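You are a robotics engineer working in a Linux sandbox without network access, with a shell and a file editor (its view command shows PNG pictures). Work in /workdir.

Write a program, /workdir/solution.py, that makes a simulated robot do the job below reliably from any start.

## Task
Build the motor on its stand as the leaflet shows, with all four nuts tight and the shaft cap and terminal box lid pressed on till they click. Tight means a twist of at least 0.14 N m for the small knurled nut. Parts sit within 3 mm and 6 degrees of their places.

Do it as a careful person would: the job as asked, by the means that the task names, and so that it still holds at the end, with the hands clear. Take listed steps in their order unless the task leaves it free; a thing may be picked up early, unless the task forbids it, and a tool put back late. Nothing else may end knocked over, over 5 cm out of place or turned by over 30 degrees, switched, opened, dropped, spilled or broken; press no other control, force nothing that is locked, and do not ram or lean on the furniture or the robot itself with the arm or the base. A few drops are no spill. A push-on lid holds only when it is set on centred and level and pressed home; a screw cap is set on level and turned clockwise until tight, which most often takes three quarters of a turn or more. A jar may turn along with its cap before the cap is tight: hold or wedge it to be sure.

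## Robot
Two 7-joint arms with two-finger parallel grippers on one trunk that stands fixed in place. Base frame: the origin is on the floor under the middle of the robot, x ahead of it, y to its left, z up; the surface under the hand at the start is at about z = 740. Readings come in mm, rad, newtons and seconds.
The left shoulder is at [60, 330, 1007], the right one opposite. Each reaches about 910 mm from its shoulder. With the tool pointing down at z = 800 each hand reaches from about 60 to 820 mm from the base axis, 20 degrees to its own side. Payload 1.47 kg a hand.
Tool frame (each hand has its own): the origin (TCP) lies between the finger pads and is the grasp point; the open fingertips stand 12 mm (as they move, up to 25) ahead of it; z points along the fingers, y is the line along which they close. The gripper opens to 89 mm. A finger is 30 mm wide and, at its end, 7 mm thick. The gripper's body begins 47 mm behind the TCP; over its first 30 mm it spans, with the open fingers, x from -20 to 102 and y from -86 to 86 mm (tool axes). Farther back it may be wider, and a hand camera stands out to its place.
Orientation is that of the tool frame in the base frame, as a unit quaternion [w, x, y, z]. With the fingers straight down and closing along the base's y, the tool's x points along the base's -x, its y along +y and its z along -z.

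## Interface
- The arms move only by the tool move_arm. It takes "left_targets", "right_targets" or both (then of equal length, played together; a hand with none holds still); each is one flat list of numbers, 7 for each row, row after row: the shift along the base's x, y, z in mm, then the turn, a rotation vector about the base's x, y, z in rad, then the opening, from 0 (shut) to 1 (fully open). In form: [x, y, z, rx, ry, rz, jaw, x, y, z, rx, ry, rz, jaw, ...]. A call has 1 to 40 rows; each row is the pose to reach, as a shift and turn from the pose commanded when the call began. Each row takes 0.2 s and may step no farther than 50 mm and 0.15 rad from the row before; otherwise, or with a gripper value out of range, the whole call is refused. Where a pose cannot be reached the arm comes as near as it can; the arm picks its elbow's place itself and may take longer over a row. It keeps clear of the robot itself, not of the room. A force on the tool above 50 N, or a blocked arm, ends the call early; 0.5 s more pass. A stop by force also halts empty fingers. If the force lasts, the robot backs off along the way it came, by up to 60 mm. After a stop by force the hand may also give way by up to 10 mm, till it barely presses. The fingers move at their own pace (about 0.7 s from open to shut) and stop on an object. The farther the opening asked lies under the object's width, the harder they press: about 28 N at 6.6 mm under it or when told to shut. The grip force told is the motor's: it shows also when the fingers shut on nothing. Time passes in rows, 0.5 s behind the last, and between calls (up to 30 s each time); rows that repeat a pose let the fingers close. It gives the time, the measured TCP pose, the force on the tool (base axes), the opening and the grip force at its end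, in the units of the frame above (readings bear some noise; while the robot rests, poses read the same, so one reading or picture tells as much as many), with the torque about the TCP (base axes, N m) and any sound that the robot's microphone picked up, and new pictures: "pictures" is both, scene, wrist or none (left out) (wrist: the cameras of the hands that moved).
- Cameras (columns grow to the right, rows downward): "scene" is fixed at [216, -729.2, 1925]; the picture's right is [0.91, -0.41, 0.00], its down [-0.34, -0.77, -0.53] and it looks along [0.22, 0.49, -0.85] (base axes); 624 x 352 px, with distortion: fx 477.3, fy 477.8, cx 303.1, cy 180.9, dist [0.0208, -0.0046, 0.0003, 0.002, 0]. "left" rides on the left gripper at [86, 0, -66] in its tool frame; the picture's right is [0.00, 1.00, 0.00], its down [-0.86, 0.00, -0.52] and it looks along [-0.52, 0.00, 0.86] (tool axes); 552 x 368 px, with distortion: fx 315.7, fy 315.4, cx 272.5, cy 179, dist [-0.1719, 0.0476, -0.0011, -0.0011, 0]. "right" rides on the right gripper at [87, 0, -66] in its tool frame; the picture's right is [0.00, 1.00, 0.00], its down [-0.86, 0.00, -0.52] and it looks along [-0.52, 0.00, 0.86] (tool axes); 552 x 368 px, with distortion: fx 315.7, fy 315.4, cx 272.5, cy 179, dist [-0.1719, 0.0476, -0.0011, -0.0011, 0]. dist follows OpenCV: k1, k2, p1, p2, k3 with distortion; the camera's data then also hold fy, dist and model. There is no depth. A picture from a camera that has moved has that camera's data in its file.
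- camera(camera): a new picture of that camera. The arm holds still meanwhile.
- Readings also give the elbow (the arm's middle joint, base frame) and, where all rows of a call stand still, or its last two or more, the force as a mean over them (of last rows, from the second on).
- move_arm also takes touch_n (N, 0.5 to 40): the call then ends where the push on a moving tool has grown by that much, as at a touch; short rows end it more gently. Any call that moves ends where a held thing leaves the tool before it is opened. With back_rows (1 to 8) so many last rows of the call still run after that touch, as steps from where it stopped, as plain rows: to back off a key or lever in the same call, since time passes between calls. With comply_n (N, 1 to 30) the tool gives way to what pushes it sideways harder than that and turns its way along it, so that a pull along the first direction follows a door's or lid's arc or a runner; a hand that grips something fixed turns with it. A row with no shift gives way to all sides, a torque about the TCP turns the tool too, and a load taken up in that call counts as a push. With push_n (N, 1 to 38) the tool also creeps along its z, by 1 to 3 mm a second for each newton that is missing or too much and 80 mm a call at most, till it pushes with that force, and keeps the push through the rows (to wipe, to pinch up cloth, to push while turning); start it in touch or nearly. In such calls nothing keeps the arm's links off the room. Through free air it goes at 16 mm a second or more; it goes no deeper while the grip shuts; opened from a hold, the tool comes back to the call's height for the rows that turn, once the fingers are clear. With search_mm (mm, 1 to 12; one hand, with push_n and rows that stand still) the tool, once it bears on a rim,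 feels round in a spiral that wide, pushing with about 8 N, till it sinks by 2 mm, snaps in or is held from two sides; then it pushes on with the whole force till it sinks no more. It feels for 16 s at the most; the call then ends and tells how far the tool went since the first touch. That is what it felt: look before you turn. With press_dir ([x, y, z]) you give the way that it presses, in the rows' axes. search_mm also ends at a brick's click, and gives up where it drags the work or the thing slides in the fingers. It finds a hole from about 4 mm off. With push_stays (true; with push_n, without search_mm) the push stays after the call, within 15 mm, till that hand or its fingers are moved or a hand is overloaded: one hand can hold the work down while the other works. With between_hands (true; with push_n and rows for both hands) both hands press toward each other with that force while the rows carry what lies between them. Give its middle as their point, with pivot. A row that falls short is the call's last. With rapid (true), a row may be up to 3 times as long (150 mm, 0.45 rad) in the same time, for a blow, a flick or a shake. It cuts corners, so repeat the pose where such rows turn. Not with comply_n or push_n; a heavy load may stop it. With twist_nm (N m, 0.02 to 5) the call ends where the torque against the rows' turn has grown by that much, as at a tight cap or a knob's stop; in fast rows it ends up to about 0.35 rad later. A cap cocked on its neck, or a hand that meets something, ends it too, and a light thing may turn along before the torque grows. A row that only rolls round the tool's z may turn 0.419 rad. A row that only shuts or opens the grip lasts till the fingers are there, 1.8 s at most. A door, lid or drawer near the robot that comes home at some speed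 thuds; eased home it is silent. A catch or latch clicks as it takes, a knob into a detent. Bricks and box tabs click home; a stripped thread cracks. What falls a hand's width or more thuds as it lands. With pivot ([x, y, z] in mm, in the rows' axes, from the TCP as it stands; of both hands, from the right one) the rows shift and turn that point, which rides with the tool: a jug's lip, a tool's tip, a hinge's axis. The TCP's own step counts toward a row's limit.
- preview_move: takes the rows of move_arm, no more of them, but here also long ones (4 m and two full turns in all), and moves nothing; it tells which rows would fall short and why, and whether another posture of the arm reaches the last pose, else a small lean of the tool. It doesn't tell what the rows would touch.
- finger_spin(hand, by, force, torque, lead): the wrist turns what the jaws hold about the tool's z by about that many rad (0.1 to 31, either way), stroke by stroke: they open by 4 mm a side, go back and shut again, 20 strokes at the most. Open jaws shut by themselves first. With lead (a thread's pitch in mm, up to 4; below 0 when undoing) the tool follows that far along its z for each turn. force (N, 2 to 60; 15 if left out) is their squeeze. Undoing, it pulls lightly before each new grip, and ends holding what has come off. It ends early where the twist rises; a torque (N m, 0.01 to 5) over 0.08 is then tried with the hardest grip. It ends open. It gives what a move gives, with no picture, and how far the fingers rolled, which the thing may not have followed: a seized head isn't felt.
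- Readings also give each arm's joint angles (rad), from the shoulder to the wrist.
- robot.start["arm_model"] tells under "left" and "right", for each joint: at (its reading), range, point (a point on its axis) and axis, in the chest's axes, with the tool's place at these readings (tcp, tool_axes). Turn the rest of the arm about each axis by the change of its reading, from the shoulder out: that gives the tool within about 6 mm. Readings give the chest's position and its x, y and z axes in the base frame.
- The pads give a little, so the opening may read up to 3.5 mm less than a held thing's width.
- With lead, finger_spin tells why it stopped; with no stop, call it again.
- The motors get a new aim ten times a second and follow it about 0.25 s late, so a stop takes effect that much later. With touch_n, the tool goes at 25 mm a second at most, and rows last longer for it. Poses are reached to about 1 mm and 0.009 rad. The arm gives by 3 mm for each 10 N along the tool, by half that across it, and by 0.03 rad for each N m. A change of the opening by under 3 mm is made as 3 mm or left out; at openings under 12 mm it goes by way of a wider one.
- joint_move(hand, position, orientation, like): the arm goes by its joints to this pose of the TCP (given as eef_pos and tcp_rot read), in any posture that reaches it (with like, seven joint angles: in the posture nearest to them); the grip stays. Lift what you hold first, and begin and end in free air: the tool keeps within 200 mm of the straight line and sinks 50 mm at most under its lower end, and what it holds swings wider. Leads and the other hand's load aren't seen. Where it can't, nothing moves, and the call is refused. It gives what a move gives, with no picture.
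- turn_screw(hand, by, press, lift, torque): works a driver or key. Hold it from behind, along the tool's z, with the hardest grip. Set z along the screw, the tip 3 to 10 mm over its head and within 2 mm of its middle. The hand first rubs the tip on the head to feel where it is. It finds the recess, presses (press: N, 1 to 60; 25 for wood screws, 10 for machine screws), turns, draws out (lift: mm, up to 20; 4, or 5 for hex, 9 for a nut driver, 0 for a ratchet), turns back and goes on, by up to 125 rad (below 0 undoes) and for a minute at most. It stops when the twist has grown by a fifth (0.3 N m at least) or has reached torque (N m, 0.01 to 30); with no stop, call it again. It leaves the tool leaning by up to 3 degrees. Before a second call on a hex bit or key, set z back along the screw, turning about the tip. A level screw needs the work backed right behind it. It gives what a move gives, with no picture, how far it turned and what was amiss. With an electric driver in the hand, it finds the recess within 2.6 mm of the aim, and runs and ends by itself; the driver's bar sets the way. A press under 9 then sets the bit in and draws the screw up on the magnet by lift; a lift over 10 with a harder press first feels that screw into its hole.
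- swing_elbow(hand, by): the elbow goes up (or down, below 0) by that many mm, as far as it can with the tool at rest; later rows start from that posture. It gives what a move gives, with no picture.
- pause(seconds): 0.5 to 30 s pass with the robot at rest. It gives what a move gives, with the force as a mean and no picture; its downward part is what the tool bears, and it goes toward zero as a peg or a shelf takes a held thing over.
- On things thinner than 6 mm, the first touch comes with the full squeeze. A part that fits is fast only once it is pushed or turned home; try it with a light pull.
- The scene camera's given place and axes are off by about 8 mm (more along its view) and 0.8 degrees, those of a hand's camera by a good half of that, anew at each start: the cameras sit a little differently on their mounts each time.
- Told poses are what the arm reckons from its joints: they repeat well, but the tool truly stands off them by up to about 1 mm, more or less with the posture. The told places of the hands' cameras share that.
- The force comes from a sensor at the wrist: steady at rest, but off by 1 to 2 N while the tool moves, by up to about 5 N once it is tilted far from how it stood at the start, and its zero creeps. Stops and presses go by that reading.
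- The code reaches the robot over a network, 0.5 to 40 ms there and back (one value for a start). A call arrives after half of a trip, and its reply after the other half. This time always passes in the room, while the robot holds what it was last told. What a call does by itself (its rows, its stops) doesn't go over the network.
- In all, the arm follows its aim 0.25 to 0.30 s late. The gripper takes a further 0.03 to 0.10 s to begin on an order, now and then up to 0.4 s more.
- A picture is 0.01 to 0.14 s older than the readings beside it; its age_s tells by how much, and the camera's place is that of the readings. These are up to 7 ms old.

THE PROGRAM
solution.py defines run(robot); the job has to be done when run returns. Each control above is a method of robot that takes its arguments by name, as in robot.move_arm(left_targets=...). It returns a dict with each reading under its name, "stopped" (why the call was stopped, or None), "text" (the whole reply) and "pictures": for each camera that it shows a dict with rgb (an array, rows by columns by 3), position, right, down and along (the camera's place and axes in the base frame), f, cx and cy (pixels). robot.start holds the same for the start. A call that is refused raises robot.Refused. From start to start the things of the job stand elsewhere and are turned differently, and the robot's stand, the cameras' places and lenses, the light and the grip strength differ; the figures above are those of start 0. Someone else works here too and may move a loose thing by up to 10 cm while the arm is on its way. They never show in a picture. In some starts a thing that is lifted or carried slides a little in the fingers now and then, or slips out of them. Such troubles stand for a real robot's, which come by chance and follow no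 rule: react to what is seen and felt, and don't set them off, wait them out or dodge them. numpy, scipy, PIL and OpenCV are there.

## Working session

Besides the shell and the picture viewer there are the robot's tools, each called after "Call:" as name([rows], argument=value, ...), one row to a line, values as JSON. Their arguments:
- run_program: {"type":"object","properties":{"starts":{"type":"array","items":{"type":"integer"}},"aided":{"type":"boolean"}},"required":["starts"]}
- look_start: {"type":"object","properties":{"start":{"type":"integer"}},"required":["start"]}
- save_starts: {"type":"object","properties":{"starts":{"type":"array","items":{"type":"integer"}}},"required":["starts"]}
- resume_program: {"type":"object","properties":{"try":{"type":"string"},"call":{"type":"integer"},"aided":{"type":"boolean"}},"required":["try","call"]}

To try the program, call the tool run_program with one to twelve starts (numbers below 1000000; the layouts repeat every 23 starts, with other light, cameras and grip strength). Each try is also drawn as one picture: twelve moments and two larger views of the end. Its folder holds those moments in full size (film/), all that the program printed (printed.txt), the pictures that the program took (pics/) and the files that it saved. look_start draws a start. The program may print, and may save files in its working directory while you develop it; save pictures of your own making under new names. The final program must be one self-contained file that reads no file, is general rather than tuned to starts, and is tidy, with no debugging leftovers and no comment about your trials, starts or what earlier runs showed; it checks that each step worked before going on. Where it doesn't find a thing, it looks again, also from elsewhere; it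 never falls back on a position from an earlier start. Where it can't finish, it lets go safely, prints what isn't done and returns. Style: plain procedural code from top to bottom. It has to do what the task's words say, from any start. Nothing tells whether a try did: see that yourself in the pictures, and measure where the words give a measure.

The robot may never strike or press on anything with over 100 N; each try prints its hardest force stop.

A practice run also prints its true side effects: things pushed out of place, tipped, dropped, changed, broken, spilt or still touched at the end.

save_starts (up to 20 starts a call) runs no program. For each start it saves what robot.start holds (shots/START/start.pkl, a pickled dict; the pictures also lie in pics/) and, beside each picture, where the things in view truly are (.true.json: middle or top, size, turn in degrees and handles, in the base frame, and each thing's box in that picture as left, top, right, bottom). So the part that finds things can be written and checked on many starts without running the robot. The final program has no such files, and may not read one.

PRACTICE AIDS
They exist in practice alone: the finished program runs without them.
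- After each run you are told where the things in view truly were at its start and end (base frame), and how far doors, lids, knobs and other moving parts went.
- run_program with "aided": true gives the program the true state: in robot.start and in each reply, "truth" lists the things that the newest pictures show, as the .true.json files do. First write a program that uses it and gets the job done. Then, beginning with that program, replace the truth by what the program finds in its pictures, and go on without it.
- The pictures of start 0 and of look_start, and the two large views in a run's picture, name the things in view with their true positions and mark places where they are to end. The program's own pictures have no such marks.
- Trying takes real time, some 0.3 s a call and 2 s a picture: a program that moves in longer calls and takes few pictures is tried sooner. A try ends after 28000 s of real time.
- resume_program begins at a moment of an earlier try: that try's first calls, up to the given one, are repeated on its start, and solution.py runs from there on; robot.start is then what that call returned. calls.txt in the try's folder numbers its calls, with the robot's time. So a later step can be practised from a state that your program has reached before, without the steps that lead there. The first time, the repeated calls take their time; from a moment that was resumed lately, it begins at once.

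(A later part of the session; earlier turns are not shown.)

```bash
cd /workdir; cat src/40_vision.py src/50_finding.py
```

```text
# ---------------------------------------------------------------- pictures and model fitting

def make_view(picture, name):
    """A picture with its camera; a hand camera's view also holds the pose of the tool."""
    axes = Rotation.from_matrix(np.transpose([picture[key] for key in ("right", "down", "along")])).as_matrix()
    view = dict(name=name, told=(np.array(picture["position"], float), axes), rgb=picture["rgb"],
                image=cv2.GaussianBlur(picture["rgb"].astype(np.float32), (0, 0), 0.6),
                lens=np.array([picture["f"], picture.get("fy", picture["f"]), picture["cx"], picture["cy"]]),
                dist=np.array(picture.get("dist", np.zeros(5)), float))
    if name in hands:
        hand = hands[name]
        view.update(tool=compose(view["told"], invert((CAMERA_PLACE, CAMERA_AXES))), gap=hand["gap"])
        hand["offset"] = view["tool"][0] - hand["told"]
        hand["p"] = view["tool"][0]
    return view


def snap(name):
    return make_view(state["robot"].camera(camera=name)["pictures"][name], name)


def camera_of(view):
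    if view["name"] not in hands:
        return view["told"]
    return compose(view["told"], hands[view["name"]]["mount"])


def project(view, points):
    """Pixels of points; those out of sight get far-off pixels."""
    place, axes = camera_of(view)
    c = (points - place) @ axes
    depth = np.maximum(c[..., 2], 1e-3)
    x, y = c[..., 0] / depth, c[..., 1] / depth
    r = np.minimum(x * x + y * y, 2.0)
    k1, k2, p1, p2, k3 = view["dist"]
    g = 1 + r * (k1 + r * (k2 + r * k3))
    xy = np.stack([x * g + 2 * p1 * x * y + p2 * (r + 2 * x * x), y * g + p1 * (r + 2 * y * y) + 2 * p2 * x * y], -1)
    return np.clip(xy * view["lens"][:2] + view["lens"][2:], -3000, 3000)


def in_picture(view, pixels, border=3):
    height, width = view["rgb"].shape[:2]
    return ((pixels >= border) & (pixels < (width - border - 1, height - border - 1))).all(-1)


def sample(image, pixels):
    grid = pixels.reshape(len(pixels), -1, 2).astype(np.float32)
    found = cv2.remap(image, grid, None, cv2.INTER_LINEAR, borderMode=cv2.BORDER_REPLICATE)
    return found.reshape(pixels.shape[:-1] + image.shape[2:])


def finger_model(gap, margin=0.0):
    tip, inner = tip_reach(gap), gap / 2 - margin
    solids = []
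    for width, low, high in ((7, -70, tip), (15, -70, tip - 17), (32, -70, tip - 38)):
        for a, b in ((inner, inner + width + 2 * margin), (-inner - width - 2 * margin, -inner)):
            solids.append(box(-16 - margin, 16 + margin, a, b, low, high + margin, ""))
    return solids


def edges_in(view, model, pose, others=()):
    """The model's edge points that the view shows, with their pixels and picture normals."""
    eye = camera_of(view)[0]
    points, tangents = outline(model, (eye - pose[0]) @ pose[1])
    points, tangents = points_at(pose, points), tangents @ pose[1].T
    pixels = project(view, points)
    shown = in_picture(view, pixels) & ~hidden(model, pose, points, eye)
    for other, other_pose in others:
        shown &= ~hidden(other, other_pose, points, eye)
    if "tool" in view:
        shown &= ~hidden(finger_model(view["gap"], 1.2), view["tool"], points, eye)
    along = unit(project(view, points[shown] + 0.1 * tangents[shown]) - pixels[shown])
    return points[shown], pixels[shown], along[:, ::-1] * (1, -1)


def slopes_of(view, blur):
    return np.gradient(cv2.GaussianBlur(view["image"], (0, 0), blur), axis=(1, 0))


def edge_scores(view, slopes, model, pose, tries, others=(), most=300):
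    """How well a model meets the view's edges at each of a stack of poses near pose."""
    points, _, normals = edges_in(view, model, pose, others)
    if len(points) < 12:
        return np.zeros(len(tries[0]))
    every, scores = len(points) // most + 1, []
    points, normals = points_at(invert(pose), points[::every]), normals[::every]
    for some in zip(*(np.array_split(stack, len(stack) // 500 + 1) for stack in tries)):
        pixels = project(view, points_at(some, points))
        change = np.linalg.norm(sum(sample(slopes[k], pixels) * normals[:, k, None] for k in (0, 1)), axis=2)
        scores.append((change / (change + 4)).mean(1))
    return np.concatenate(scores)


def search(view, model, pose, moves, frame=np.eye(3), pivot=0.0, others=(), blur=1.0):
    """Tries shifts and turns of a model; gives the pose that meets most edges."""
    places, axes = varied(pose, moves, pivot, frame)
    scores = edge_scores(view, slopes_of(view, blur), model, pose, (places, axes), others)
    return (places[scores.argmax()], axes[scores.argmax()]) if scores.any() else pose


def edge_profiles(view, pixels, normals, reach):
    """Colour change along each normal, in half pixels from -reach to reach."""
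    steps = np.arange(-reach - 0.5, reach + 0.51, 0.5)
    line = pixels[:, None] + normals[:, None] * steps[:, None]
    side = 0.8 * (normals[:, ::-1] * (1, -1))[:, None]
    colours = (sample(view["image"], line + side) + sample(view["image"], line - side)) / 2
    return steps[1:-1], np.linalg.norm(colours[:, 2:] - colours[:, :-2], axis=2)


def match_edges(view, points, pixels, normals, reach):
    """For each edge point: how far off the picture's edge lies, its weight, and pixels per mm."""
    steps, change = edge_profiles(view, pixels, normals, reach + 0.5)
    peak = (change[:, 1:-1] >= change[:, :-2]) & (change[:, 1:-1] > change[:, 2:])
    merit = np.sqrt(change[:, 1:-1]) * peak * np.exp(-(steps[1:-1] / reach) ** 2)
    best, row = merit.argmax(1) + 1, np.arange(len(points))
    a, b, c = change[row, best - 1], change[row, best], change[row, best + 1]
    off = steps[best] + np.clip(0.25 * (a - c) / np.minimum(a - 2 * b + c, -1e-6), -0.25, 0.25)
    weight = np.clip((b - 2.5) / 10, 0, 1) * (merit.max(1) > 0)
    slope = np.stack([((project(view, points + 0.1 * e) - pixels) * normals).sum(1) * 10 for e in np.eye(3)], 1)
    return off, weight, slope


def robust_step(jacobian, off, weight, reach, drift):
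    """Least squares with outliers weighted down; each unknown has a prior of 1 about -drift."""
    step = np.zeros(jacobian.shape[1])
    for _ in range(8):
        w = weight / (1 + ((off - jacobian @ step) / (reach / 4)) ** 2)
        step = np.linalg.solve(jacobian.T @ (jacobian * w[:, None]) + 2 * np.eye(len(step)),
                               jacobian.T @ (w * off) - 2 * drift)
    return step


def fit(views, model, pose, spread, others=(), frame=np.eye(3), pivot=0.0, reaches=(4, 3, 2, 2, 1.5)):
    """Moves a model onto the edges in the views. spread: how far it may be off, in mm along and
    degrees about the axes of frame. Gives the pose and the share of its edges that were found."""
    spread = np.r_[spread[:3], np.radians(spread[3:])]
    drift, share = np.zeros(6), 0.0
    for reach in reaches:
        centre = pose[0] + pivot * pose[1][:, 2]
        rows = []
        for view in views:
            points, pixels, normals = edges_in(view, model, pose, others)
            if len(points):
                off, weight, slope = match_edges(view, points, pixels, normals, reach)
                rows.append(np.c_[slope @ frame, np.cross(points - centre, slope) @ frame, off, weight])
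        if sum(map(len, rows)) < 12:
            return pose, 0.0
        rows = np.vstack(rows)
        step = robust_step(rows[:, :6] * spread, rows[:, 6], rows[:, 7], reach, drift)
        drift += step
        share = np.mean(rows[:, 7] * (abs(rows[:, 6] - rows[:, :6] @ (step * spread)) < 0.8))
        R = turn(frame @ (step * spread)[3:])
        pose = centre + R @ (pose[0] - centre) + frame @ (step * spread)[:3], R @ pose[1]
    return pose, share


def calibrate(name, views, stand, stand_spread):
    """Fits how a hand's camera sits on its mount, and the stand's pose with it."""
    hand = hands[name]
    spread = np.r_[5, 5, 5, np.radians([0.6, 0.6, 0.6]), stand_spread, stand_spread, 0.05, np.radians(stand_spread / 2)]
    drift = np.r_[hand["mount"][0], turn_vector(hand["mount"][1]), 0, 0, 0, 0] / spread
    for reach in (20, 12, 6, 4, 3, 3, 2, 2, 1.5):
        rows = []
        for view in views:
            eye, axes = camera_of(view)
            points, pixels, normals = edges_in(view, MODEL["stand"], stand)
            if len(points) < 12:
                continue
            off, weight, slope = match_edges(view, points, pixels, normals, min(reach, 4))
            if reach > 4:
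                steps, few = np.linspace(-reach, reach, 13), np.linspace(-reach, reach, 3)
                moves = grid(steps, steps, 0.6 * few, [0], [0], few / 7)
                seen = compose(search(view, MODEL["stand"], stand, moves, axes, 55, blur=reach / 8), invert(stand))
                off = ((project(view, points_at(seen, points)) - pixels) * normals).sum(1)
                weight = np.ones(len(off))
            rows.append(np.c_[-slope @ view["told"][1], -np.cross(points - eye, slope) @ axes, slope,
                              np.cross(points - stand[0], slope)[:, 2], off, weight])
        rows = np.vstack(rows)
        step = robust_step(rows[:, :10] * spread, rows[:, 10], rows[:, 11], reach, drift)
        drift += step
        step *= spread
        hand["mount"] = hand["mount"][0] + step[:3], hand["mount"][1] @ turn(step[3:6])
        stand = stand[0] + step[6:9], turn([0, 0, step[9]]) @ stand[1]
    return stand, np.mean(rows[:, 11] * (abs(rows[:, 10]) < 0.8))


# ---------------------------------------------------------------- finding things by their colours

# Ranges of log red/green, log blue/green and log green, each less that of the table.
COLOURS = {
    "table": ((-0.14, 0.12), (-0.11, 0.11), (-9, 9)),
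    "blue": ((-0.5, 0.12), (0.17, 0.7), (-9, 9)),
    "red": ((0.58, 9), (-0.25, 0.14), (-9, 9)),
    "brass": ((0.2, 0.58), (-9, -0.27), (-9, 9)),
    "wood": ((0.36, 0.6), (-0.42, -0.15), (-9, 9)),
    "dark": ((0.14, 0.38), (-0.06, 0.18), (-9, 0.2)),
    "white": ((0.17, 0.36), (-0.08, 0.1), (0.15, 9)),
    "grey": ((0.16, 0.36), (-0.06, 0.16), (-9, 9)),
    "steel": ((0.0, 0.38), (-0.04, 0.34), (-9, 0.2)),
    "shade": ((-9, 9), (-9, 9), (-9, -0.25)),
}
METALS = ("brass", "grey", "steel")

# How a part shows from above: rings (colour, height over its foot, radii), and the radius where the table shows.
LOOKS = {
    "stator": ([("red", 42, 26, 33), ("no red", 42, 0, 18)], 54),
    "shield": ([("blue", 25, 10, 38)], 54),
    "rotor": ([("grey", 67, 9, 19), ("wood", 41, 30, 38)], 58),
    "fan": ([("white", 6, 0, 36)], 41),
    "washer": ([("steel", 2, 10.5, 13.5), ("wood", -8, 17, 23)], 40),
    "lid": ([("dark", 15.5, 0, 20)], 33),
    "bearing": ([("red", 9, 8.5, 12), ("no red", 9, 0, 4.5)], 16),
    "capacitor": ([("white", 55, 0, 13), ("blue", 41, 14, 17)], 17),
    "nut": ([("brass", 21, 4.5, 9)], 12),
    "cap": ([("red", 15, 0, 7)], 11),
    "seal": ([("dark", 8, 6, 9.5)], 12),
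    "spacer": ([("brass", 8, 6, 8), ("shade", 8, 0, 3)], 10),
}


def colour_map(view, colour):
    """How well each pixel has this colour, from 0 to 1."""
    if colour.startswith("no "):
        return 1 - colour_map(view, colour[3:])
    if colour not in view:
        red, green, blue = cv2.split(np.log(cv2.GaussianBlur(view["image"], (0, 0), 0.6) + 12))
        tones = np.dstack([red - green, blue - green, green])
        hand = hands[view["name"]]
        if "table tone" not in hand:
            hand["table tone"] = np.median(tones[(red - green < -0.15) & (blue - green < 0.15)], axis=0)
        low, high = np.transpose(COLOURS[colour]) + hand["table tone"]
        inside = np.minimum(tones - low, high - tones) / (0.06, 0.06, 0.2)
        glare = (view["image"][..., :2].min(2) > 235) & (colour in METALS)
        view[colour] = np.clip(0.5 + inside.min(2), 0.8 * glare, 1).astype(np.float32)
    return view[colour]


def open_pixels(view):
    """1 for the pixels in which no finger shows, nor anything that the view is to ignore."""
    mask = np.ones(view["rgb"].shape[:2], np.float32)
    fingers = [grid(size[0:2], size[2:4], (-35, size[5])) for _, _, size in finger_model(view["gap"], 3.0)]
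    for corners in [points_at(view["tool"], finger) for finger in fingers] + view.get("ignore", []):
        cv2.fillConvexPoly(mask, cv2.convexHull(project(view, corners).astype(np.int32)), 0)
    return mask


def seen_at(view, image, points):
    """An image's values at points in the room, and whether the view shows each point."""
    pixels = project(view, points)
    return sample(image, pixels), in_picture(view, pixels) * sample(open_pixels(view), pixels)


def plan_points(centre, half_sizes, step):
    """A level grid of points about centre, as rows by columns by 3."""
    x, y = (np.arange(-half, half + 0.1, step) for half in half_sizes)
    return (grid(x, y, [0]) + (centre[0], centre[1], TABLE)).reshape(len(x), len(y), 3)


def plan_of(views, colour, points):
    """How well the points have this colour, as a mean over the views; steep and near ones count more."""
    total, weights = 0.0, 1e-9
    for view in views:
        value, shown = seen_at(view, colour_map(view, colour), points)
        ray = camera_of(view)[0] - points
        weight = shown * 1e4 * ray[..., 2] ** 4 / np.sum(ray * ray, axis=-1) ** 3
        total, weights = total + weight * value, weights + weight
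    return total / weights


def seen_free(views, points, margin=1):
    """How surely points lie in free air: some view shows the bare table behind them."""
    free = 0.0
    for view in views:
        table = cv2.erode(colour_map(view, "table"), np.ones((2 * margin + 1,) * 2, np.uint8))
        value, shown = seen_at(view, table, points)
        free = np.maximum(free, value * shown)
    return free


def mean_under(plan, mask):
    return cv2.filter2D(plan.astype(np.float32), -1, mask.astype(np.float32) / mask.sum())


def radii(size, step):
    """A square of cells, each with its distance from the middle."""
    return apart(plan_points((0, 0), [step * np.ceil(size / step)] * 2, step), 0)


def peaks_of(score, points, least, cells):
    """(score, point) for each best place within so many cells, the best first."""
    peaks = (score > least) & (score == ndimage.maximum_filter(score, int(cells)))
    return sorted(zip(score[peaks], points[peaks]), key=lambda peak: -peak[0])


def find_stand(views):
    """The stand's rough pose and how well it shows: a blue plate with a dark box and cup on it."""
    points = plan_points((570, 0), (380, 380), 4.0)
    blue = plan_of(views, "blue", points + (0, 0, 55))
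    around = plan_points((0, 0), (132, 132), 4.0)
    best = 0.0, None
    for yaw in range(0, 360, 4):
        x, y, _ = np.moveaxis(around @ rz(yaw), -1, 0)
        plate, rim = (abs(x - 5) < 99) & (abs(y) < 46), (abs(x - 5) < 115) & (abs(y) < 62)
        dark = (abs(x - BOX_X) < 23) & (abs(y) < 23) | (np.hypot(x - CUP_X, y) < 18)
        score = mean_under(blue, plate & ~dark) - mean_under(blue, rim & ~plate) / 2 - mean_under(blue, dark) / 3
        if score.max() > best[0]:
            best = score.max(), upright(*points.reshape(-1, 3)[score.argmax()], yaw)
    return best


def spots_of(views, kind, points, free):
    """The places among a level grid of points at which the views show such a part: (score, foot), best first.
    free tells at which of the points the bare table shows."""
    rings, clear = LOOKS[kind]
    step = points[0, 1, 1] - points[0, 0, 1]
    radius = radii(clear + 6, step)
    feet = points + (0, 0, SUPPORT.get(kind, (None, 0))[1])
    _, height, inner, outer = rings[0]
    score = mean_under(1 - seen_free(views, feet + (0, 0, height / 2)), (radius >= inner) & (radius <= outer))
    score *= mean_under(free, (radius > clear + 1) & (radius < clear + 6))
    for colour, height, inner, outer in rings:
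        score *= mean_under(plan_of(views, colour, feet + (0, 0, height)), (radius >= inner) & (radius <= outer))
    return peaks_of(score, feet, 0.05, 2 * clear / step)


def tilt_of(pose):
    """0 for a part on its foot, 90 on its side, 180 on its head."""
    return 90 * round(lean_of(pose[1]) / 90)


def leans(kind, pose):
    """Whether a part lies in none of its usual ways."""
    return all(abs(lean_of(pose[1]) - tilt) > 8 for tilt in PARTS[kind].tilts)


def girth(kind):
    return max(size[3] for _, _, size in MODEL[kind])


def middle_of(kind, pose):
    return pose[0] + pose[1][:, 2] * PARTS[kind].height / 2


def spot_under(kind, pose):
    """The point of the surface under a part's middle."""
    return np.r_[middle_of(kind, pose)[:2], rim_of(MODEL[kind], pose)[:, 2].min()]


def top_of(kind, pose):
    return rim_of(MODEL[kind], pose)[:, 2].max()


def resting(kind, spot, tilt, yaw, spin=0):
    """The pose of a part that rests on spot, with its top tilted toward yaw."""
    axes = rz(yaw) @ turn([0, np.radians(tilt), 0]) @ rz(spin)
    return spot - spot_under(kind, (np.zeros(3), axes)), axes


def laid_on(kind, spot, axes):
    """The resting pose on spot that is nearest to these axes."""
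    tilt = tilt_of((spot, axes))
    return resting(kind, spot, tilt, heading(axes[:, 2 if tilt == 90 else 0]))


def on_support(kind, pose):
    return kind in SUPPORT and abs(pose[0][2] - TABLE - SUPPORT[kind][1]) < 0.5 and lean_of(pose[1]) < 1


def loose_model(kind, pose):
    """A loose part's model, with its support if it is on one."""
    if on_support(kind, pose):
        return MODEL[kind] + MODEL[SUPPORT[kind][0]]
    return with_all_edges(MODEL[kind]) if tilt_of(pose) else MODEL[kind]


def colour_share(view, kind, pose):
    """How well the view has the colour of a part's top at this pose (or at each of a stack), from 0 to 1."""
    colour, height, inner, outer = LOOKS[kind][0][0]
    angles, fallen = np.linspace(0, 2 * np.pi, 48), pose[1][..., 2, 2].mean() < 0.7
    if fallen:
        colour, height = LOOKS[kind][0][1][:2] if kind == "capacitor" else (colour, height - min(3, height / 2))
    ring = np.c_[np.cos(angles), np.sin(angles), 0 * angles] * (0.3 * inner + 0.7 * outer) + (0, 0, height)
    ring = points_at(pose, ring)
    value, shown = seen_at(view, colour_map(view, colour), ring)
    if fallen:
        shown = shown * (ring[..., 2] > ring[..., 2].mean(-1, keepdims=True) - 0.5)
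    return (value * shown).sum(-1) / np.maximum(shown.sum(-1), 10)


def slide_to_fit(view, model, pose, within, turns, pivot):
    """Fits a model that may be shifted on its level by up to within mm, and if it turns, by 15 degrees."""
    scale = view["lens"][0] / np.linalg.norm(camera_of(view)[0] - pose[0])
    for size, angle in ((within, 15), (within / 5, 3)):
        steps, yaws = np.linspace(-size, size, 15), np.linspace(-angle, angle, 7) if turns else [0]
        moves = grid(steps, steps, [0], [0], [0], yaws)
        pose = search(view, model, pose, moves, pivot=pivot, blur=max(0.7, scale * size / 14))
    return fit([view], model, pose, (2, 2, 0, 0, 0, 2 * turns), pivot=pivot, reaches=(3, 2, 1.5))


def locate(view, kind, pose, within, any_yaw=False):
    """Fits a loose part up to within mm from pose. Gives its pose and how well it fits, from 0 to 1."""
    on_rest = kind == "washer" and on_support(kind, pose)
    period = 90 if kind in SQUARE else 180 if on_rest else 0
    turns, pivot = bool(period) or tilt_of(pose) == 90, PARTS[kind].height / 2
    results = []
    for yaw in range(0, period if period and any_yaw else 1, 30):
        found, share = slide_to_fit(view, loose_model(kind, pose), (pose[0], rz(yaw) @ pose[1]), within, turns, pivot)
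        if on_rest:
            found = slide_to_fit(view, MODEL[kind], found, 7, False, pivot)[0]
        results.append((found, share * (0.3 + 0.7 * colour_share(view, kind, found))))
    return max(results, key=lambda result: result[1])


def identify(view, kind, spot, within, expected=None):
    """Fits a part near spot in each way that it can rest; the expected pose has a head start."""
    poses = [resting(kind, spot, tilt, yaw) for tilt in PARTS[kind].tilts
             for yaw in range(0, 360 if tilt == 90 else 1, 30)]
    best = max((locate(view, kind, pose, within, True) for pose in poses), key=lambda result: result[1])
    if expected:
        usual = locate(view, kind, expected, within)
        if usual[1] > best[1] - 0.06:
            return usual
    return best


def leaning_poses(views, kind, spot):
    """The likeliest poses of a part near spot that may lean any way, narrowed down from coarse to fine."""
    model, pivot, tilts = with_all_edges(MODEL[kind]), PARTS[kind].height / 2, PARTS[kind].tilts
    size, dice = max(girth(kind), pivot), np.random.default_rng(0)
    poses = [resting(kind, spot + (0, 0, size / 2), tilt, yaw, spin) for tilt in range(0, max(90, *tilts) + 1, 30)
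             for yaw in np.linspace(0, 360, round(12 * np.sin(np.radians(tilt))) or 1, endpoint=False)
             for spin in range(0, 90 if kind in SQUARE else 1, 30)]
    for reach, angle, blur, keep in ((10 + size / 2, 15, 3, 40), (4 + size / 6, 15, 2, 20), (3, 8, 1.4, 16),
                                     (1.5, 4, 1, 8)):
        moves, finds = np.vstack([np.zeros(6), dice.uniform(-1, 1, (1400, 6)) * np.repeat([reach, angle], 3)]), []
        blurred = [(view, slopes_of(view, blur)) for view in views]
        for pose in poses:
            tries = varied(pose, moves, pivot)
            scores = sum(edge_scores(view, slopes, model, pose, tries, (), 70) * (0.2 + colour_share(view, kind, tries))
                         for view, slopes in blurred) * ((tries[1][:, 2, 2] > -0.1) | (90 in tilts))
            finds.append((scores.max(), [stack[scores.argmax()] for stack in tries]))
        poses = [pose for _, pose in sorted(finds, key=lambda find: -find[0])[:keep]]
    return poses


def fit_fallen(views, kind, spot, others):
    """Fits a part near spot in several views, however it rests or leans. Gives its pose and how well it fits."""

    def refined(pose, spread):
        model = loose_model(kind, pose)
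        pose, share = fit(views, model, pose, spread, others, pivot=PARTS[kind].height / 2)
        shown, whole = (sum(len(edges_in(view, model, pose, cover)[0]) for view in views) for cover in (others, ()))
        share *= min(1, 2 * shown / (whole + 1))
        return pose, share * (0.3 + 0.7 * np.mean([colour_share(view, kind, pose) for view in views]))

    fits = [refined(identify(view, kind, spot, 14 + 40 * (kind == "rotor"))[0], (1, 1, 0, 0, 0, 1)) for view in views]
    best = max(fits, key=lambda result: result[1])
    if best[1] < 0.65:
        fits = [refined(pose, (3, 3, 3, 6, 6, 6)) for pose in leaning_poses(views, kind, spot)]
        pose, quality = max(fits, key=lambda result: result[1])
        if quality > 1.25 * best[1]:
            return pose if leans(kind, pose) else laid_on(kind, spot_under(kind, pose), pose[1]), quality
    return best


def best_views(views, kind, foot):
    """The views that show most of a part at this place, and from nearest, first."""
    points = grid(*[(-PARTS[kind].radius - 8, 0, PARTS[kind].radius + 8)] * 2, [PARTS[kind].height / 2]) + foot

    def merit(view):
        ray = camera_of(view)[0] - foot
        return seen_at(view, view["image"], points)[1].mean() ** 3 * ray[2] / (ray @ ray)

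    return sorted(views, key=merit, reverse=True)
```

```bash
cd /workdir; cat src/dev.py; cat tmp/inject.py; cat tmp/lg.py tmp/mon.py
```

```text
# ---- development hooks
import pickle, os, sys, time, glob, traceback
np.set_printoptions(suppress=True, precision=1, linewidth=200)
cv2.setNumThreads(1)
DEV=dict(calls=0,truth=[],t=0.,wall=time.time(),n=0)
NAMES={'motor flange stand':'stand','preload washer':'washer','ball bearing':'bearing','fan motor stator':'stator','cage rotor':'rotor','brass spacer':'spacer','rear end shield':'shield','shaft seal':'seal','cooling fan':'fan','run capacitor':'capacitor','small knurled nut':'nut','terminal box lid':'lid','shaft cap':'cap'}
LOG=open('log.txt','w',buffering=1);os.makedirs('dbg',exist_ok=True)
def log(*a): print(f"[{DEV['calls']} t{DEV['t']:.0f} w{time.time()-DEV['wall']:.0f}]",*a,file=LOG)
def who(depth=2):
    f=sys._getframe(depth);out=[]
    while f and len(out)<2:
        n=f.f_code.co_name
        if n not in('call','move','shift','g','w','<listcomp>','<genexpr>','fit_','snap','snap_'): out.append(n)
        f=f.f_back
    return '<'.join(out)
def extra(r):
    return ' | '.join(l for l in r['text'].split('\n') if not any(k in l for k in('_eef_pos','_tcp_rot','_joint angles','_elbow','chest','_force:','_ft_torque','_finger_gap','joints allow','time_s','mean force')))[:260]
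class Wrap:
    def __init__(s, robot): s.r=robot; s.start=robot.start; s.Refused=robot.Refused
    def __getattr__(s, k):
        f=getattr(s.r,k)
        def g(**kw):
            try: r=f(**kw)
            except Exception as e: log('REFUSED',k,who(1),e,{a:np.round(b,2)[:14].tolist() for a,b in kw.items() if 'targets' in a});raise
            if time.time()-DEV['wall']>DEV.get('cap',5400): log('WALL CAP');raise SystemError('cap')
            DEV['calls']+=1;DEV['t']=r.get('time_s',DEV['t'])
            if r.get('truth'): DEV['truth']=r['truth']
            if k!='camera':
                n=kw.get('hand') or ('left' if 'left_targets' in kw else 'right');p=np.array(r[n+'_eef_pos']);gap=r[n+'_finger_gap']
                read(r);log(n[0].upper(),who(1),k if k!='move_arm' else len(kw[n+'_targets'])//7,'p',p,f"tip {p[2]-TABLE-tip_reach(gap):.1f} yaw {hands[n]['yaw']:.0f}/{hands[n]['pitch']:.0f} gap {gap} {r[n+'_gripper_force']:.0f}N F",np.array(r[n+'_force']),'T',r[n+'_ft_torque'],'j1,7',np.array(r[n+'_joint angles'])[[0,6]],extra(r))
            return r
        return g
def overlay(tag,view,model,pose,others):
    u=edges_in(view,model,pose,others)[1];sc=2
    im=cv2.resize(view['rgb'][:,:,::-1],None,fx=sc,fy=sc,interpolation=cv2.INTER_CUBIC)
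    for q in u: cv2.circle(im,tuple(int(t) for t in ((q+.5)*sc-.5)*16),7,(0,255,255),-1,cv2.LINE_AA,4)
    DEV['n']+=1;cv2.imwrite(f"dbg/{DEV['calls']:04d}_{tag}_{DEV['n']}.jpg",im[::-1,::-1])
def kind_of(model): return next((k for k,m in MODEL.items() if m[0] is model[0]),'?')
def truth_near(kind,p):
    T=[t for t in DEV['truth'] if NAMES.get(t['name'])==kind]
    if not T: return ''
    t=min(T,key=lambda t:np.linalg.norm((t['centre']-p)[:2]))
    return f"TRUE-est {(t['centre']-p)[:2]} z {t['foot_top_z'][0]-TABLE:.0f} tilt {t['tilt']} yaw {t['yaw']}"
def show_pose(kind,v,out,pose):
    off=np.array([2.1,0,0])*(kind=='stand')
    return f"mv {(out[0]-pose[0])@v['tool'][1]} z {out[0][2]-TABLE:.1f} lean {lean_of(out[1]):.1f} yaw {heading(out[1][:,0]):.1f} at {out[0][:2]} "+truth_near(kind,(middle_of(kind,out) if kind in PARTS else out[0])+out[1]@off)
_fit=fit
def fit_(views,model,pose,spread,others=(),*a,**k):
    out,share=_fit(views,model,pose,spread,others,*a,**k);w=who(1);kind=kind_of(model)
    if 'slide_to_fit' not in w and 'refined' not in w:
        v=views[0]
        log(f"  fit {w} {kind} q {share:.2f} n {len(edges_in(v,model,out,others)[0])}",show_pose(kind,v,out,pose))
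        if 'follow_stand' not in w: overlay(w.split('<')[0]+'_'+kind,v,model,out,others)
    return out,share
fit=fit_
_identify=identify
def identify(view,kind,spot,within,expected=None):
    out,q=_identify(view,kind,spot,within,expected)
    if not expected: return out,q
    log(f"  identify {kind} q {q:.2f} col {colour_share(view,kind,out):.2f}",show_pose(kind,view,out,expected or (spot,None)))
    overlay('identify_'+kind,view,loose_model(kind,out),out,());return out,q
_fit_fallen=fit_fallen
def fit_fallen(views,kind,spot,others):
    t=time.process_time();out,q=_fit_fallen(views,kind,spot,others)
    log(f"  EXAMINE {kind} spot {spot} q {q:.2f} {time.process_time()-t:.0f}s top {heading(out[1][:,2]):.0f} mid {middle_of(kind,out)}",show_pose(kind,views[0],out,(spot,None)))
    ims=[]
    for v in views:
        u=np.clip(project(v,middle_of(kind,out)[None])[0].astype(int),0,(551,367));h=int(np.clip(PARTS[kind].radius*2.5,50,100));sc=150/h
        im=cv2.resize(cv2.copyMakeBorder(v['rgb'][:,:,::-1],200,200,200,200,0)[u[1]+200-h:u[1]+200+h,u[0]+200-h:u[0]+200+h],(300,300),interpolation=cv2.INTER_CUBIC)
        for p in edges_in(v,loose_model(kind,out),out,others)[1][::2]: cv2.circle(im,tuple(int(x) for x in (p-u+h+.5)*sc*16),8,(0,255,255),-1,cv2.LINE_AA,4)
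        ims.append(im[::-1,::-1])
    cv2.imwrite(f"dbg/{DEV['calls']:04d}_examine_{kind}.jpg",np.hstack(ims))
    return out,q
_snap=snap
def snap_(name):
    v=_snap(name);h=hands[name]
    pickle.dump(dict(view={k:x for k,x in v.items() if k not in('rgb','image')},png=cv2.imencode('.png',v['rgb'])[1],hand=h,truth=DEV['truth'],who=who(1),
        state={k:state.get(k) for k in('stand','done','parts','supports','fast','released')}),open(f"dbg/{DEV['calls']:04d}.pkl",'wb'))
    return v
snap=snap_
def traced(fn,show):
    def w(*a,**k):
        try: out=fn(*a,**k)
        except Trouble as e: log('!!',fn.__name__,'TROUBLE',e);raise
        log('**',fn.__name__,show(out,*a));return out
    return w
plan_grasp=traced(plan_grasp,lambda o,p,s:f"{p['kind']} {p['pose'][0]} -> {o[0]} {o[1]:.0f} {o[2]} {o[3]}")
plan_set_down=traced(plan_set_down,lambda o,*a:f"{o[0][0]} tilt {tilt_of(o[0])} yaw {o[1]:.0f}")
calibrate=traced(calibrate,lambda o,n,*a:f"{n} {o[0][0]} {heading(o[0][1][:,0]):.1f} q {o[1]:.2f} {hands[n]['mount'][0]}")
find_stand=traced(find_stand,lambda o,*a:round(o[0],2))
add_parts=traced(add_parts,lambda o,*a:' '.join(f"{p['kind']}{p['pose'][0][:2].round()}" for p in state['parts'])+' MISSING '+str([k for k in PARTS if missing(k)]))
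find_in_place=traced(find_in_place,lambda o,n,s:f"{s.kind} {o[0] and round(o[0][0][2]-TABLE,1)} {o[1]} fast {state['fast']}")
measure_hold=traced(measure_hold,lambda o,n,v:f"held {hands[n]['held'][0]} level {level_pitch(n):.1f}")
stray_spots=traced(stray_spots,lambda o,v,k,*a:f"{k} {[list(np.round(q)) for q in o[:5]]}")
lower=traced(lower,lambda o,n,z,f:f"{hands[n]['kind']} foot {o:.1f}")
start_thread=traced(start_thread,lambda o,n,s:f"{o} foot {foot_height(n):.1f}")
for _n in 'draw_clear approach grasp set_in set_down free_hands follow_up look_near look_everywhere'.split(): globals()[_n]=traced(globals()[_n],lambda *a:'')
START=int(os.getcwd().split('_start')[-1])
if os.path.exists('/workdir/tmp/inject.py'): exec(open('/workdir/tmp/inject.py').read())
_tamp=tamp
def tamp(name,step):
    snap(name);log('** before tamp',truth_near(step.kind,placed_at(step)[0]));_tamp(name,step)
find_stand_again=traced(find_stand_again,lambda *a:state['stand'][0])
_do_step=do_step
def do_step(step):
    pickle.dump(dict(hands=hands,state={k:v for k,v in state.items() if k!='robot'},calls=DEV['calls']),open(f"ck_{DEV['t']:.1f}.pkl",'wb'))
    if state['done']>=DEV.get('stop',99): raise SystemError('stop')
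    log('=== STEP',state['done'],step.kind)
    try: _do_step(step)
    except Trouble as e:
        log('FAILED STEP',step.kind,e);print('FAILED STEP',step.kind,e)
        if not DEV.get('goon') or step.kind in('stator','rotor','shield'): raise
        with suppress(Trouble): free_hands(step)
_begin=begin
def begin(robot):
    if robot.start['time_s']<1: return _begin(robot)
    start=os.getcwd().split('_start')[-1]
    d=pickle.load(open(min(sorted(glob.glob(f"/workdir/runs/*_start{start}/ck_*.pkl")),key=lambda f:abs(float(f.split('ck_')[1][:-4])-robot.start['time_s'])),'rb'))
    hands.update(d['hands']);state.update(d['state'],robot=robot);DEV.update(calls=d['calls'],t=robot.start['time_s']);read(robot.start)
    if 'likely' not in state: state['likely']=0.35+0.25*cv2.fillConvexPoly(np.zeros(state['bare'].shape,np.uint8),cv2.convexHull(cv2.findNonZero(state['bare'].astype(np.uint8))),1)+0.4*ndimage.binary_dilation(state['bare'],iterations=3)
_run=run
def run(robot):
    try: _run(Wrap(robot))
    except SystemError: pass
    except Exception: log(traceback.format_exc());print('CRASH',traceback.format_exc()[-200:])
    import resource;log('END',state.get('done'),'rss',resource.getrusage(resource.RUSAGE_SELF).ru_maxrss//1024)
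import random
RND=random.Random(START)
DEV['goon']=True;DEV['cap']=6300
DROPS={i:RND.random() for i,s in enumerate(STEPS) if RND.random()<(0.45 if s.kind=='nut' else 0.7)}
_travel=travel;_call=call
def call(control,**kw):
    if 'openlast' in DEV:
        key=[k for k in kw if 'targets' in k][0];rows=np.array(kw[key]).reshape(-1,7)
        rows[-3:,6]=DEV.pop('openlast');kw[key]=rows.ravel().tolist()
    return _call(control,**kw)
def travel(name,place,yaw,pitch,gap=None,within=8.):
    h=hands[name]
    if h['held'] and state['done'] in DROPS:
        f=DROPS.pop(state['done'])
        R=route(name,place,yaw,pitch,25.)
        if len(R)>3:
            P=np.array([h['p']]+[r[0] for r in R]);S=np.cumsum(np.linalg.norm(np.diff(P,axis=0),axis=1))
            D=60+f*(min(450,S[-1]-10)-60);k=int(np.searchsorted(S,D))
            if k>8: move(name,R[:k-4],step=28)
            DEV['openlast']=min(h['gap']+8,88.8)/88.8
            move(name,R[(k-4 if k>8 else 0):k+1],step=28)
            p=held_pose(name)[0];log('INJECT TROUBLE drop',h['kind'],f'h{p[2]-740:.0f} s{apart(p,state["stand"][0]):.0f}')
            check_hold(name,move(name,gap=h['jaw']*FULL_GAP,rest=2))
    return _travel(name,place,yaw,pitch,gap,within)
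_bring=bring
def bring(step):
    DEV['br',state['done']]=DEV.get(('br',state['done']),0)+1
    if DEV['br',state['done']]>(14 if step.kind=='washer' else 8): raise Trouble("dev limit wasn't found wasn't found")
    _bring(step)
import sys,re,glob
run,start,a,b=sys.argv[1],sys.argv[2],int(sys.argv[3]),int(sys.argv[4])
flt=sys.argv[5] if len(sys.argv)>5 else None
for l in open(glob.glob(f'/workdir/runs/{run}_start{start}')[0]+'/log.txt'):
    m=re.match(r'\[(\d+) t\d+ w\d+\]',l)
    if not m:
        print(l.rstrip()[:200]);continue
    if not a<=int(m.group(1))<=b: continue
    if flt and not re.search(flt,l): continue
    l=m.group(1)+l[m.end():].rstrip()
    l=re.sub(r' T \[.*?\] j1,7 \[.*?\]','',l); l=re.sub(r'\s+',' ',l).replace('[ ','[').replace(' ]',']')
    l=l.replace('the force on the tool changed by as much as was asked','TOUCH').replace('moved(tool)','mv').replace('intool col','col').replace('<do_step','')
    l=re.sub(r'; the commanded pose now li.*','',l);l=re.sub(r'stopped in row (\d+) \(\w+ hand\):',r'@\1',l)
    if 'add_parts' in l: l=l.split()[0]+' add_parts MISSING'+l.split('MISSING')[1]
    print(l[:210])
import sys,glob,cv2,numpy as np
# mon.py RUN_start:call ...  -> montage of examine overlays
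ims=[]
for a in sys.argv[1:]:
    r,c=a.split(':');run,st=r.split('_')
    f=sorted(glob.glob(f'/workdir/runs/{run}_start{st}/dbg/{int(c):04d}_*.jpg'))[-1]
    im=cv2.imread(f)
    if im.shape[0]!=300: im=cv2.resize(im,(450,300));im=np.hstack([im,0*im])
    cv2.putText(im,a,(5,18),0,.55,(255,255,255),1);ims.append(cv2.resize(im,(720,240)))
if len(ims)%2: ims.append(0*ims[0])
cv2.imwrite('/workdir/tmp/o.jpg',np.vstack([np.hstack(ims[i:i+2]) for i in range(0,len(ims),2)]))
```

```bash
cd /workdir; grep -n "STEP 3\|STEP 4\|INJECT" runs/038_start404/log.txt | cut -c1-100 | head; python3 tmp/lg.py 038 404 0 9999 'rotor' | head -60
```

```text
36:[43 t106 w265] INJECT TROUBLE drop washer h66 s99
226:[197 t453 w742] INJECT TROUBLE drop bearing h67 s142
317:[257 t558 w871] INJECT TROUBLE drop stator h38 s269
361:[282 t608 w930] === STEP 3 rotor
373:[290 t622 w946] INJECT TROUBLE drop rotor h71 s170
35 add_parts MISSING []
50 add_parts MISSING ['washer']
96 add_parts MISSING ['washer']
125 add_parts MISSING ['washer']
205 add_parts MISSING []
222 add_parts MISSING []
265 add_parts MISSING []
282 === STEP 3 rotor
282 ** plan_grasp rotor [633.3 209.5 749.] -> left 105 0 True
284 identify rotor q 0.71 col 1.00 mv [-1.2 0.4 0.] z 9.0 lean 0.0 yaw 0.0 at [632.5 210.5] TRUE-est [-0.5 -0.5] z 9 tilt 0 yaw -81.0
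290 INJECT TROUBLE drop rotor h71 s170
291 !! set_in TROUBLE the rotor slipped out of the fingers
295 add_parts MISSING ['rotor']
295 ** stray_spots rotor [[np.float64(646.0), np.float64(109.0), np.float64(740.0)], [np.float64(786.0), np.float64(167.0), np.float64(740.0)], [np.float64(782.0), np.float64(-9.0), np.float64(740.0)], [np.floa
301 EXAMINE rotor spot [645.9 109.2 740.] q 0.46 10s top -48 mid [656.9 96. 760.3] mv [25.1 51.3 -16.4] z 20.3 lean 90.0 yaw -48.3 at [608.3 150.5] TRUE-est [-1.9 1.] z -9 tilt 90 yaw 41.0
301 ** plan_grasp rotor [608.3 150.5 760.3] -> right -228 30 True
305 identify rotor q 0.54 col 1.00 mv [-0.4 -0.7 0.2] z 20.3 lean 90.0 yaw -48.6 at [608.5 151.3] TRUE-est [-1.8 0.4] z -9 tilt 90 yaw 41.0
324 EXAMINE rotor spot [656.8 96.6 740.] q 0.46 8s top -48 mid [656.6 96.1 760.3] mv [32. 66.8 -15.2] z 20.3 lean 90.0 yaw -48.5 at [608.2 150.8] TRUE-est [-1.6 0.9] z -9 tilt 90 yaw 41.0
324 !! grasp TROUBLE the fingers didn't get hold of the rotor
326 ** plan_grasp rotor [608.2 150.8 760.3] -> right -228 30 True
329 identify rotor q 0.56 col 1.00 mv [-0.1 -0. 0.1] z 20.3 lean 90.0 yaw -48.2 at [608.1 150.9] TRUE-est [-1.8 0.5] z -9 tilt 90 yaw 41.0
346 EXAMINE rotor spot [656.8 96.5 740.] q 0.44 10s top -48 mid [656.7 95.9 760.3] mv [31.5 66.9 -14.8] z 20.3 lean 90.0 yaw -48.5 at [608.3 150.6] TRUE-est [-1.7 1.1] z -9 tilt 90 yaw 41.0
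346 !! grasp TROUBLE the fingers didn't get hold of the rotor
348 ** plan_grasp rotor [608.3 150.6 760.3] -> right -228 30 True
351 identify rotor q 0.53 col 1.00 mv [-0.5 -0.2 0.3] z 20.3 lean 90.0 yaw -48.4 at [608.1 151.1] TRUE-est [-1.5 0.5] z -9 tilt 90 yaw 41.0
372 EXAMINE rotor spot [656.5 96.5 740.] q 0.46 10s top -48 mid [659.1 98. 760.3] mv [28.8 67.8 -15.6] z 20.3 lean 90.0 yaw -48.5 at [610.7 152.7] TRUE-est [-1.1 1.] z -8 tilt 90 yaw 41.0
372 !! grasp TROUBLE the fingers didn't get hold of the rotor
374 ** plan_grasp rotor [610.7 152.7 760.3] -> right -228 30 True
378 identify rotor q 0.55 col 1.00 mv [-0.4 -0.1 0.2] z 20.3 lean 90.0 yaw -48.4 at [610.5 153.1] TRUE-est [-0.9 0.5] z -8 tilt 90 yaw 41.0
402 EXAMINE rotor spot [658.9 98.5 740.] q 0.46 9s top -48 mid [659.1 98.1 760.3] mv [31.2 66.9 -15.3] z 20.3 lean 90.0 yaw -48.3 at [610.5 152.6] TRUE-est [-2.1 0.9] z -7 tilt 90 yaw 42.0
402 !! grasp TROUBLE the fingers didn't get hold of the rotor
404 ** plan_grasp rotor [610.5 152.6 760.3] -> right -228 30 True
407 identify rotor q 0.53 col 1.00 mv [-0.7 -0.5 0.4] z 20.3 lean 90.0 yaw -48.2 at [610.3 153.5] TRUE-est [-1.9 -0.1] z -7 tilt 90 yaw 42.0
429 EXAMINE rotor spot [658.9 99.1 740.] q 0.45 10s top -48 mid [659.1 98.3 760.3] mv [31.7 66.3 -15.2] z 20.3 lean 90.0 yaw -48.1 at [610.3 152.6] TRUE-est [-2.1 0.7] z -7 tilt 90 yaw 42.0
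429 !! grasp TROUBLE the fingers didn't get hold of the rotor
431 ** plan_grasp rotor [610.3 152.6 760.3] -> right -48 -60 True
435 identify rotor q 0.20 col 0.00 mv [-0. -0.4 -0.] z 20.3 lean 90.0 yaw -46.6 at [610. 152.3] TRUE-est [-3.2 -0.3] z -7 tilt 90 yaw 42.0
457 EXAMINE rotor spot [660.2 99.3 740.] q 0.44 10s top -48 mid [659. 98.4 760.3] mv [33. 66.8 -14.6] z 20.3 lean 90.0 yaw -47.9 at [610. 152.5] TRUE-est [-2. 0.6] z -7 tilt 90 yaw 42.0
457 !! grasp TROUBLE the fingers didn't get hold of the rotor
459 ** plan_grasp rotor [610. 152.5 760.3] -> right -48 -60 True
463 identify rotor q 0.19 col 0.00 mv [-0. -0.2 -0.] z 20.3 lean 90.0 yaw -47.2 at [609.9 152.4] TRUE-est [-2.5 0.2] z -7 tilt 90 yaw 42.0
471 add_parts MISSING ['rotor']
471 ** stray_spots rotor [[np.float64(649.0), np.float64(112.0), np.float64(740.0)], [np.float64(785.0), np.float64(166.0), np.float64(740.0)], [np.float64(785.0), np.float64(-90.0), np.float64(740.0)], [np.flo
477 EXAMINE rotor spot [649. 112.4 740.] q 0.48 9s top -48 mid [658.9 98.1 760.3] mv [26.5 50.6 -16.] z 20.3 lean 90.0 yaw -47.8 at [609.9 152.2] TRUE-est [-1.9 0.9] z -7 tilt 90 yaw 42.0
477 ** plan_grasp rotor [609.9 152.2 760.3] -> right -228 30 True
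480 identify rotor q 0.57 col 1.00 mv [-0.7 -0.1 0.4] z 20.3 lean 90.0 yaw -47.6 at [609.4 152.8] TRUE-est [-1.7 0.1] z -7 tilt 90 yaw 42.0
497 EXAMINE rotor spot [658.7 98.9 740.] q 0.45 10s top -48 mid [658.8 98.5 760.3] mv [31.9 66.7 -14.9] z 20.3 lean 90.0 yaw -47.9 at [609.9 152.7] TRUE-est [-1.8 0.5] z -7 tilt 90 yaw 42.0
497 !! grasp TROUBLE the fingers didn't get hold of the rotor
499 FAILED STEP rotor dev limit wasn't found wasn't found
```

```bash
cd /workdir; python3 tmp/lg.py 038 404 302 318; echo; python3 tmp/lg.py 038 404 432 450 | grep -v fit
```

```text
302 L travel<travel 14 p [398.8 421. 1060.7] tip 308.6 yaw 254/0 gap 88.8 0N F [0.1 0.1 0.]
303 R travel<travel 30 p [581.1 -71.5 966.8] tip 205.9 yaw -189/24 gap 59.6 0N F [0.9 -0.9 -1.1]
304 R travel<travel 9 p [624.9 12. 944.1] tip 183.2 yaw -228/30 gap 59.6 0N F [1.5 -1.2 -1.]
305 identify rotor q 0.54 col 1.00 mv [-0.4 -0.7 0.2] z 20.3 lean 90.0 yaw -48.6 at [608.5 151.3] TRUE-est [-1.8 0.4] z -9 tilt 90 yaw 41.0
305 ** approach
306 R grasp<bring 1 p [624.9 11.9 944.3] tip 179.3 yaw -228/30 gap 18.5 0N F [1.6 -0.9 -0.4]
307 R settle<grasp 6 p [632.9 16.5 944.7] tip 179.7 yaw -229/30 gap 18.5 0N F [1.3 -1.3 -0.9] right hand out of reach, approached as far as the arm can: row 1 (row 1: the arm is stretched; short by 8.0 mm and 0
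308 R settle<grasp 5 p [632.4 16.4 945.1] tip 180.1 yaw -229/30 gap 18.5 0N F [1.7 -1.2 -0.9] right hand out of reach, approached as far as the arm can: row 1 (row 1: the arm is stretched; short by 18.0 mm and 
309 R settle<grasp 5 p [632.4 17.1 944.] tip 179.0 yaw -229/30 gap 18.5 0N F [1.5 -0.9 -0.7] right hand out of reach, approached as far as the arm can: row 1 (row 1: the arm is stretched; short by 18.0 mm and 0
310 R settle<grasp 5 p [632.7 17. 944.8] tip 179.8 yaw -229/30 gap 18.5 0N F [1.4 -1.1 -0.7] right hand out of reach, approached as far as the arm can: row 1 (row 1: the arm is stretched; short by 18.0 mm and 0
311 R grasp<bring 5 p [636. 19.4 933.5] tip 168.5 yaw -229/30 gap 18.5 0N F [1.7 -1.1 -0.5] right hand out of reach, approached as far as the arm can: row 1 (row 1: the arm is stretched; short by 24.0 mm and 0.
312 R grasp<bring 5 p [638.1 20.5 921.9] tip 156.9 yaw -229/30 gap 18.5 0N F [1.5 -0.9 -0.7] right hand out of reach, approached as far as the arm can: row 1 (row 1: the arm is stretched; short by 23.0 mm and 0
313 R grasp<bring 2 p [638. 20.6 922.1] tip 157.1 yaw -229/30 gap 18.5 0N F [1.8 -1. -0.6]
314 R rise<grasp 5 p [618.3 7.8 972.] tip 207.0 yaw -229/30 gap 18.5 0N F [1.8 -0.9 -0.7]
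315 R travel<travel 14 p [399.1 -419.7 1058.7] tip 293.7 yaw -275/0 gap 18.5 0N F [0. 0.2 -0.2]
316 L travel<travel 37 p [557.3 209.3 954.5] tip 202.4 yaw 97/-6 gap 88.8 0N F [0.5 -0.3 0.1]
317 L travel<travel 14 p [643.9 92.7 893.9] tip 141.8 yaw 19/-10 gap 88.8 0N F [0. 0. 0.4]

432 L travel<travel 13 p [399. 420.4 1060.2] tip 308.1 yaw 254/0 gap 88.8 0N F [0. 0. 0.]
433 R travel<travel 29 p [564.9 -80.2 976.2] tip 215.3 yaw -69/-49 gap 59.9 0N F [3.4 -1.7 -0.5]
434 R travel<travel 8 p [599. -7.8 958.6] tip 197.7 yaw -48/-60 gap 59.9 0N F [3.3 -2.2 -0.3]
435 identify rotor q 0.20 col 0.00 mv [-0. -0.4 -0.] z 20.3 lean 90.0 yaw -46.6 at [610. 152.3] TRUE-est [-3.2 -0.3] z -7 tilt 90 yaw 42.0
435 ** approach
436 R grasp<bring 1 p [599. -7.8 958.8] tip 193.8 yaw -48/-60 gap 18.5 0N F [3.2 -2.4 -0.6]
437 R settle<grasp 8 p [607.2 -2.9 958.5] tip 193.5 yaw -48/-60 gap 18.5 0N F [2.8 -2.7 -1.1] right hand out of reach, approached as far as the arm can: row 1 (row 1: the arm is stretched; short by 9.0 mm and 0
438 R settle<grasp 7 p [607.4 -2.7 958.8] tip 193.8 yaw -48/-60 gap 18.5 0N F [3. -2.2 -1.] right hand out of reach, approached as far as the arm can: row 1 (row 1: the arm is stretched; short by 18.0 mm and 0.
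439 R settle<grasp 7 p [606.5 -1.7 958.8] tip 193.8 yaw -48/-60 gap 18.5 0N F [3.4 -2.1 -0.8] right hand out of reach, approached as far as the arm can: row 1 (row 1: the arm is stretched; short by 18.0 mm and 
440 R settle<grasp 7 p [606.7 -1.9 958.8] tip 193.8 yaw -48/-60 gap 18.5 0N F [3.3 -2. -1.3] right hand out of reach, approached as far as the arm can: row 1 (row 1: the arm is stretched; short by 18.0 mm and 0
441 R grasp<bring 6 p [608. -1.4 955.] tip 190.0 yaw -49/-60 gap 18.5 0N F [3.1 -2. -0.8] right hand out of reach, approached as far as the arm can: row 1 (row 1: the arm is stretched; short by 32.0 mm and 0.0 
442 R grasp<bring 6 p [608.3 -0.5 949.9] tip 184.9 yaw -48/-60 gap 18.5 0N F [3.3 -2.6 -0.5] right hand out of reach, approached as far as the arm can: row 1 (row 1: the arm is stretched; short by 32.0 mm and 0
443 R grasp<bring 2 p [608.3 -0.4 949.9] tip 184.9 yaw -48/-60 gap 18.5 0N F [3.7 -2.2 -0.8]
444 R rise<grasp 5 p [593.7 -9. 1000.4] tip 235.4 yaw -48/-60 gap 18.5 0N F [3.5 -1.9 -1.]
445 R travel<travel 22 p [642.7 110.5 823.4] tip 59.1 yaw -135/-10 gap 0.0 21N F [0.3 -0.1 0.9]
446 R draw_clear<grasp 1 p [642.7 111.3 807.3] tip 43.0 yaw -135/-10 gap 0.0 21N F [0.7 -0.1 1.2] @1 TOUCH
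447 R draw_clear<grasp 1 p [642.5 111.4 807.3] tip 43.0 yaw -135/-10 gap 0.0 20N F [0.4 0.4 2.8]
448 R draw_clear<grasp 8 p [663.2 90.1 804.6] tip 40.3 yaw -135/-10 gap 0.0 21N F [0.3 -0.2 0.9]
449 R rise<draw_clear 5 p [663.5 90.4 855.] tip 90.7 yaw -135/-10 gap 0.0 21N F [0.4 0.2 0.7]
449 ** draw_clear
450 R travel<travel 19 p [399.5 -420.7 1059.4] tip 295.1 yaw -185/0 gap 0.0 21N F [0.6 0.1 -0.1]
```

```bash
cd /workdir; python3 tmp/mon.py 038_404:301 038_404:305 038_404:324 038_404:435
```

```text
(no output)
```

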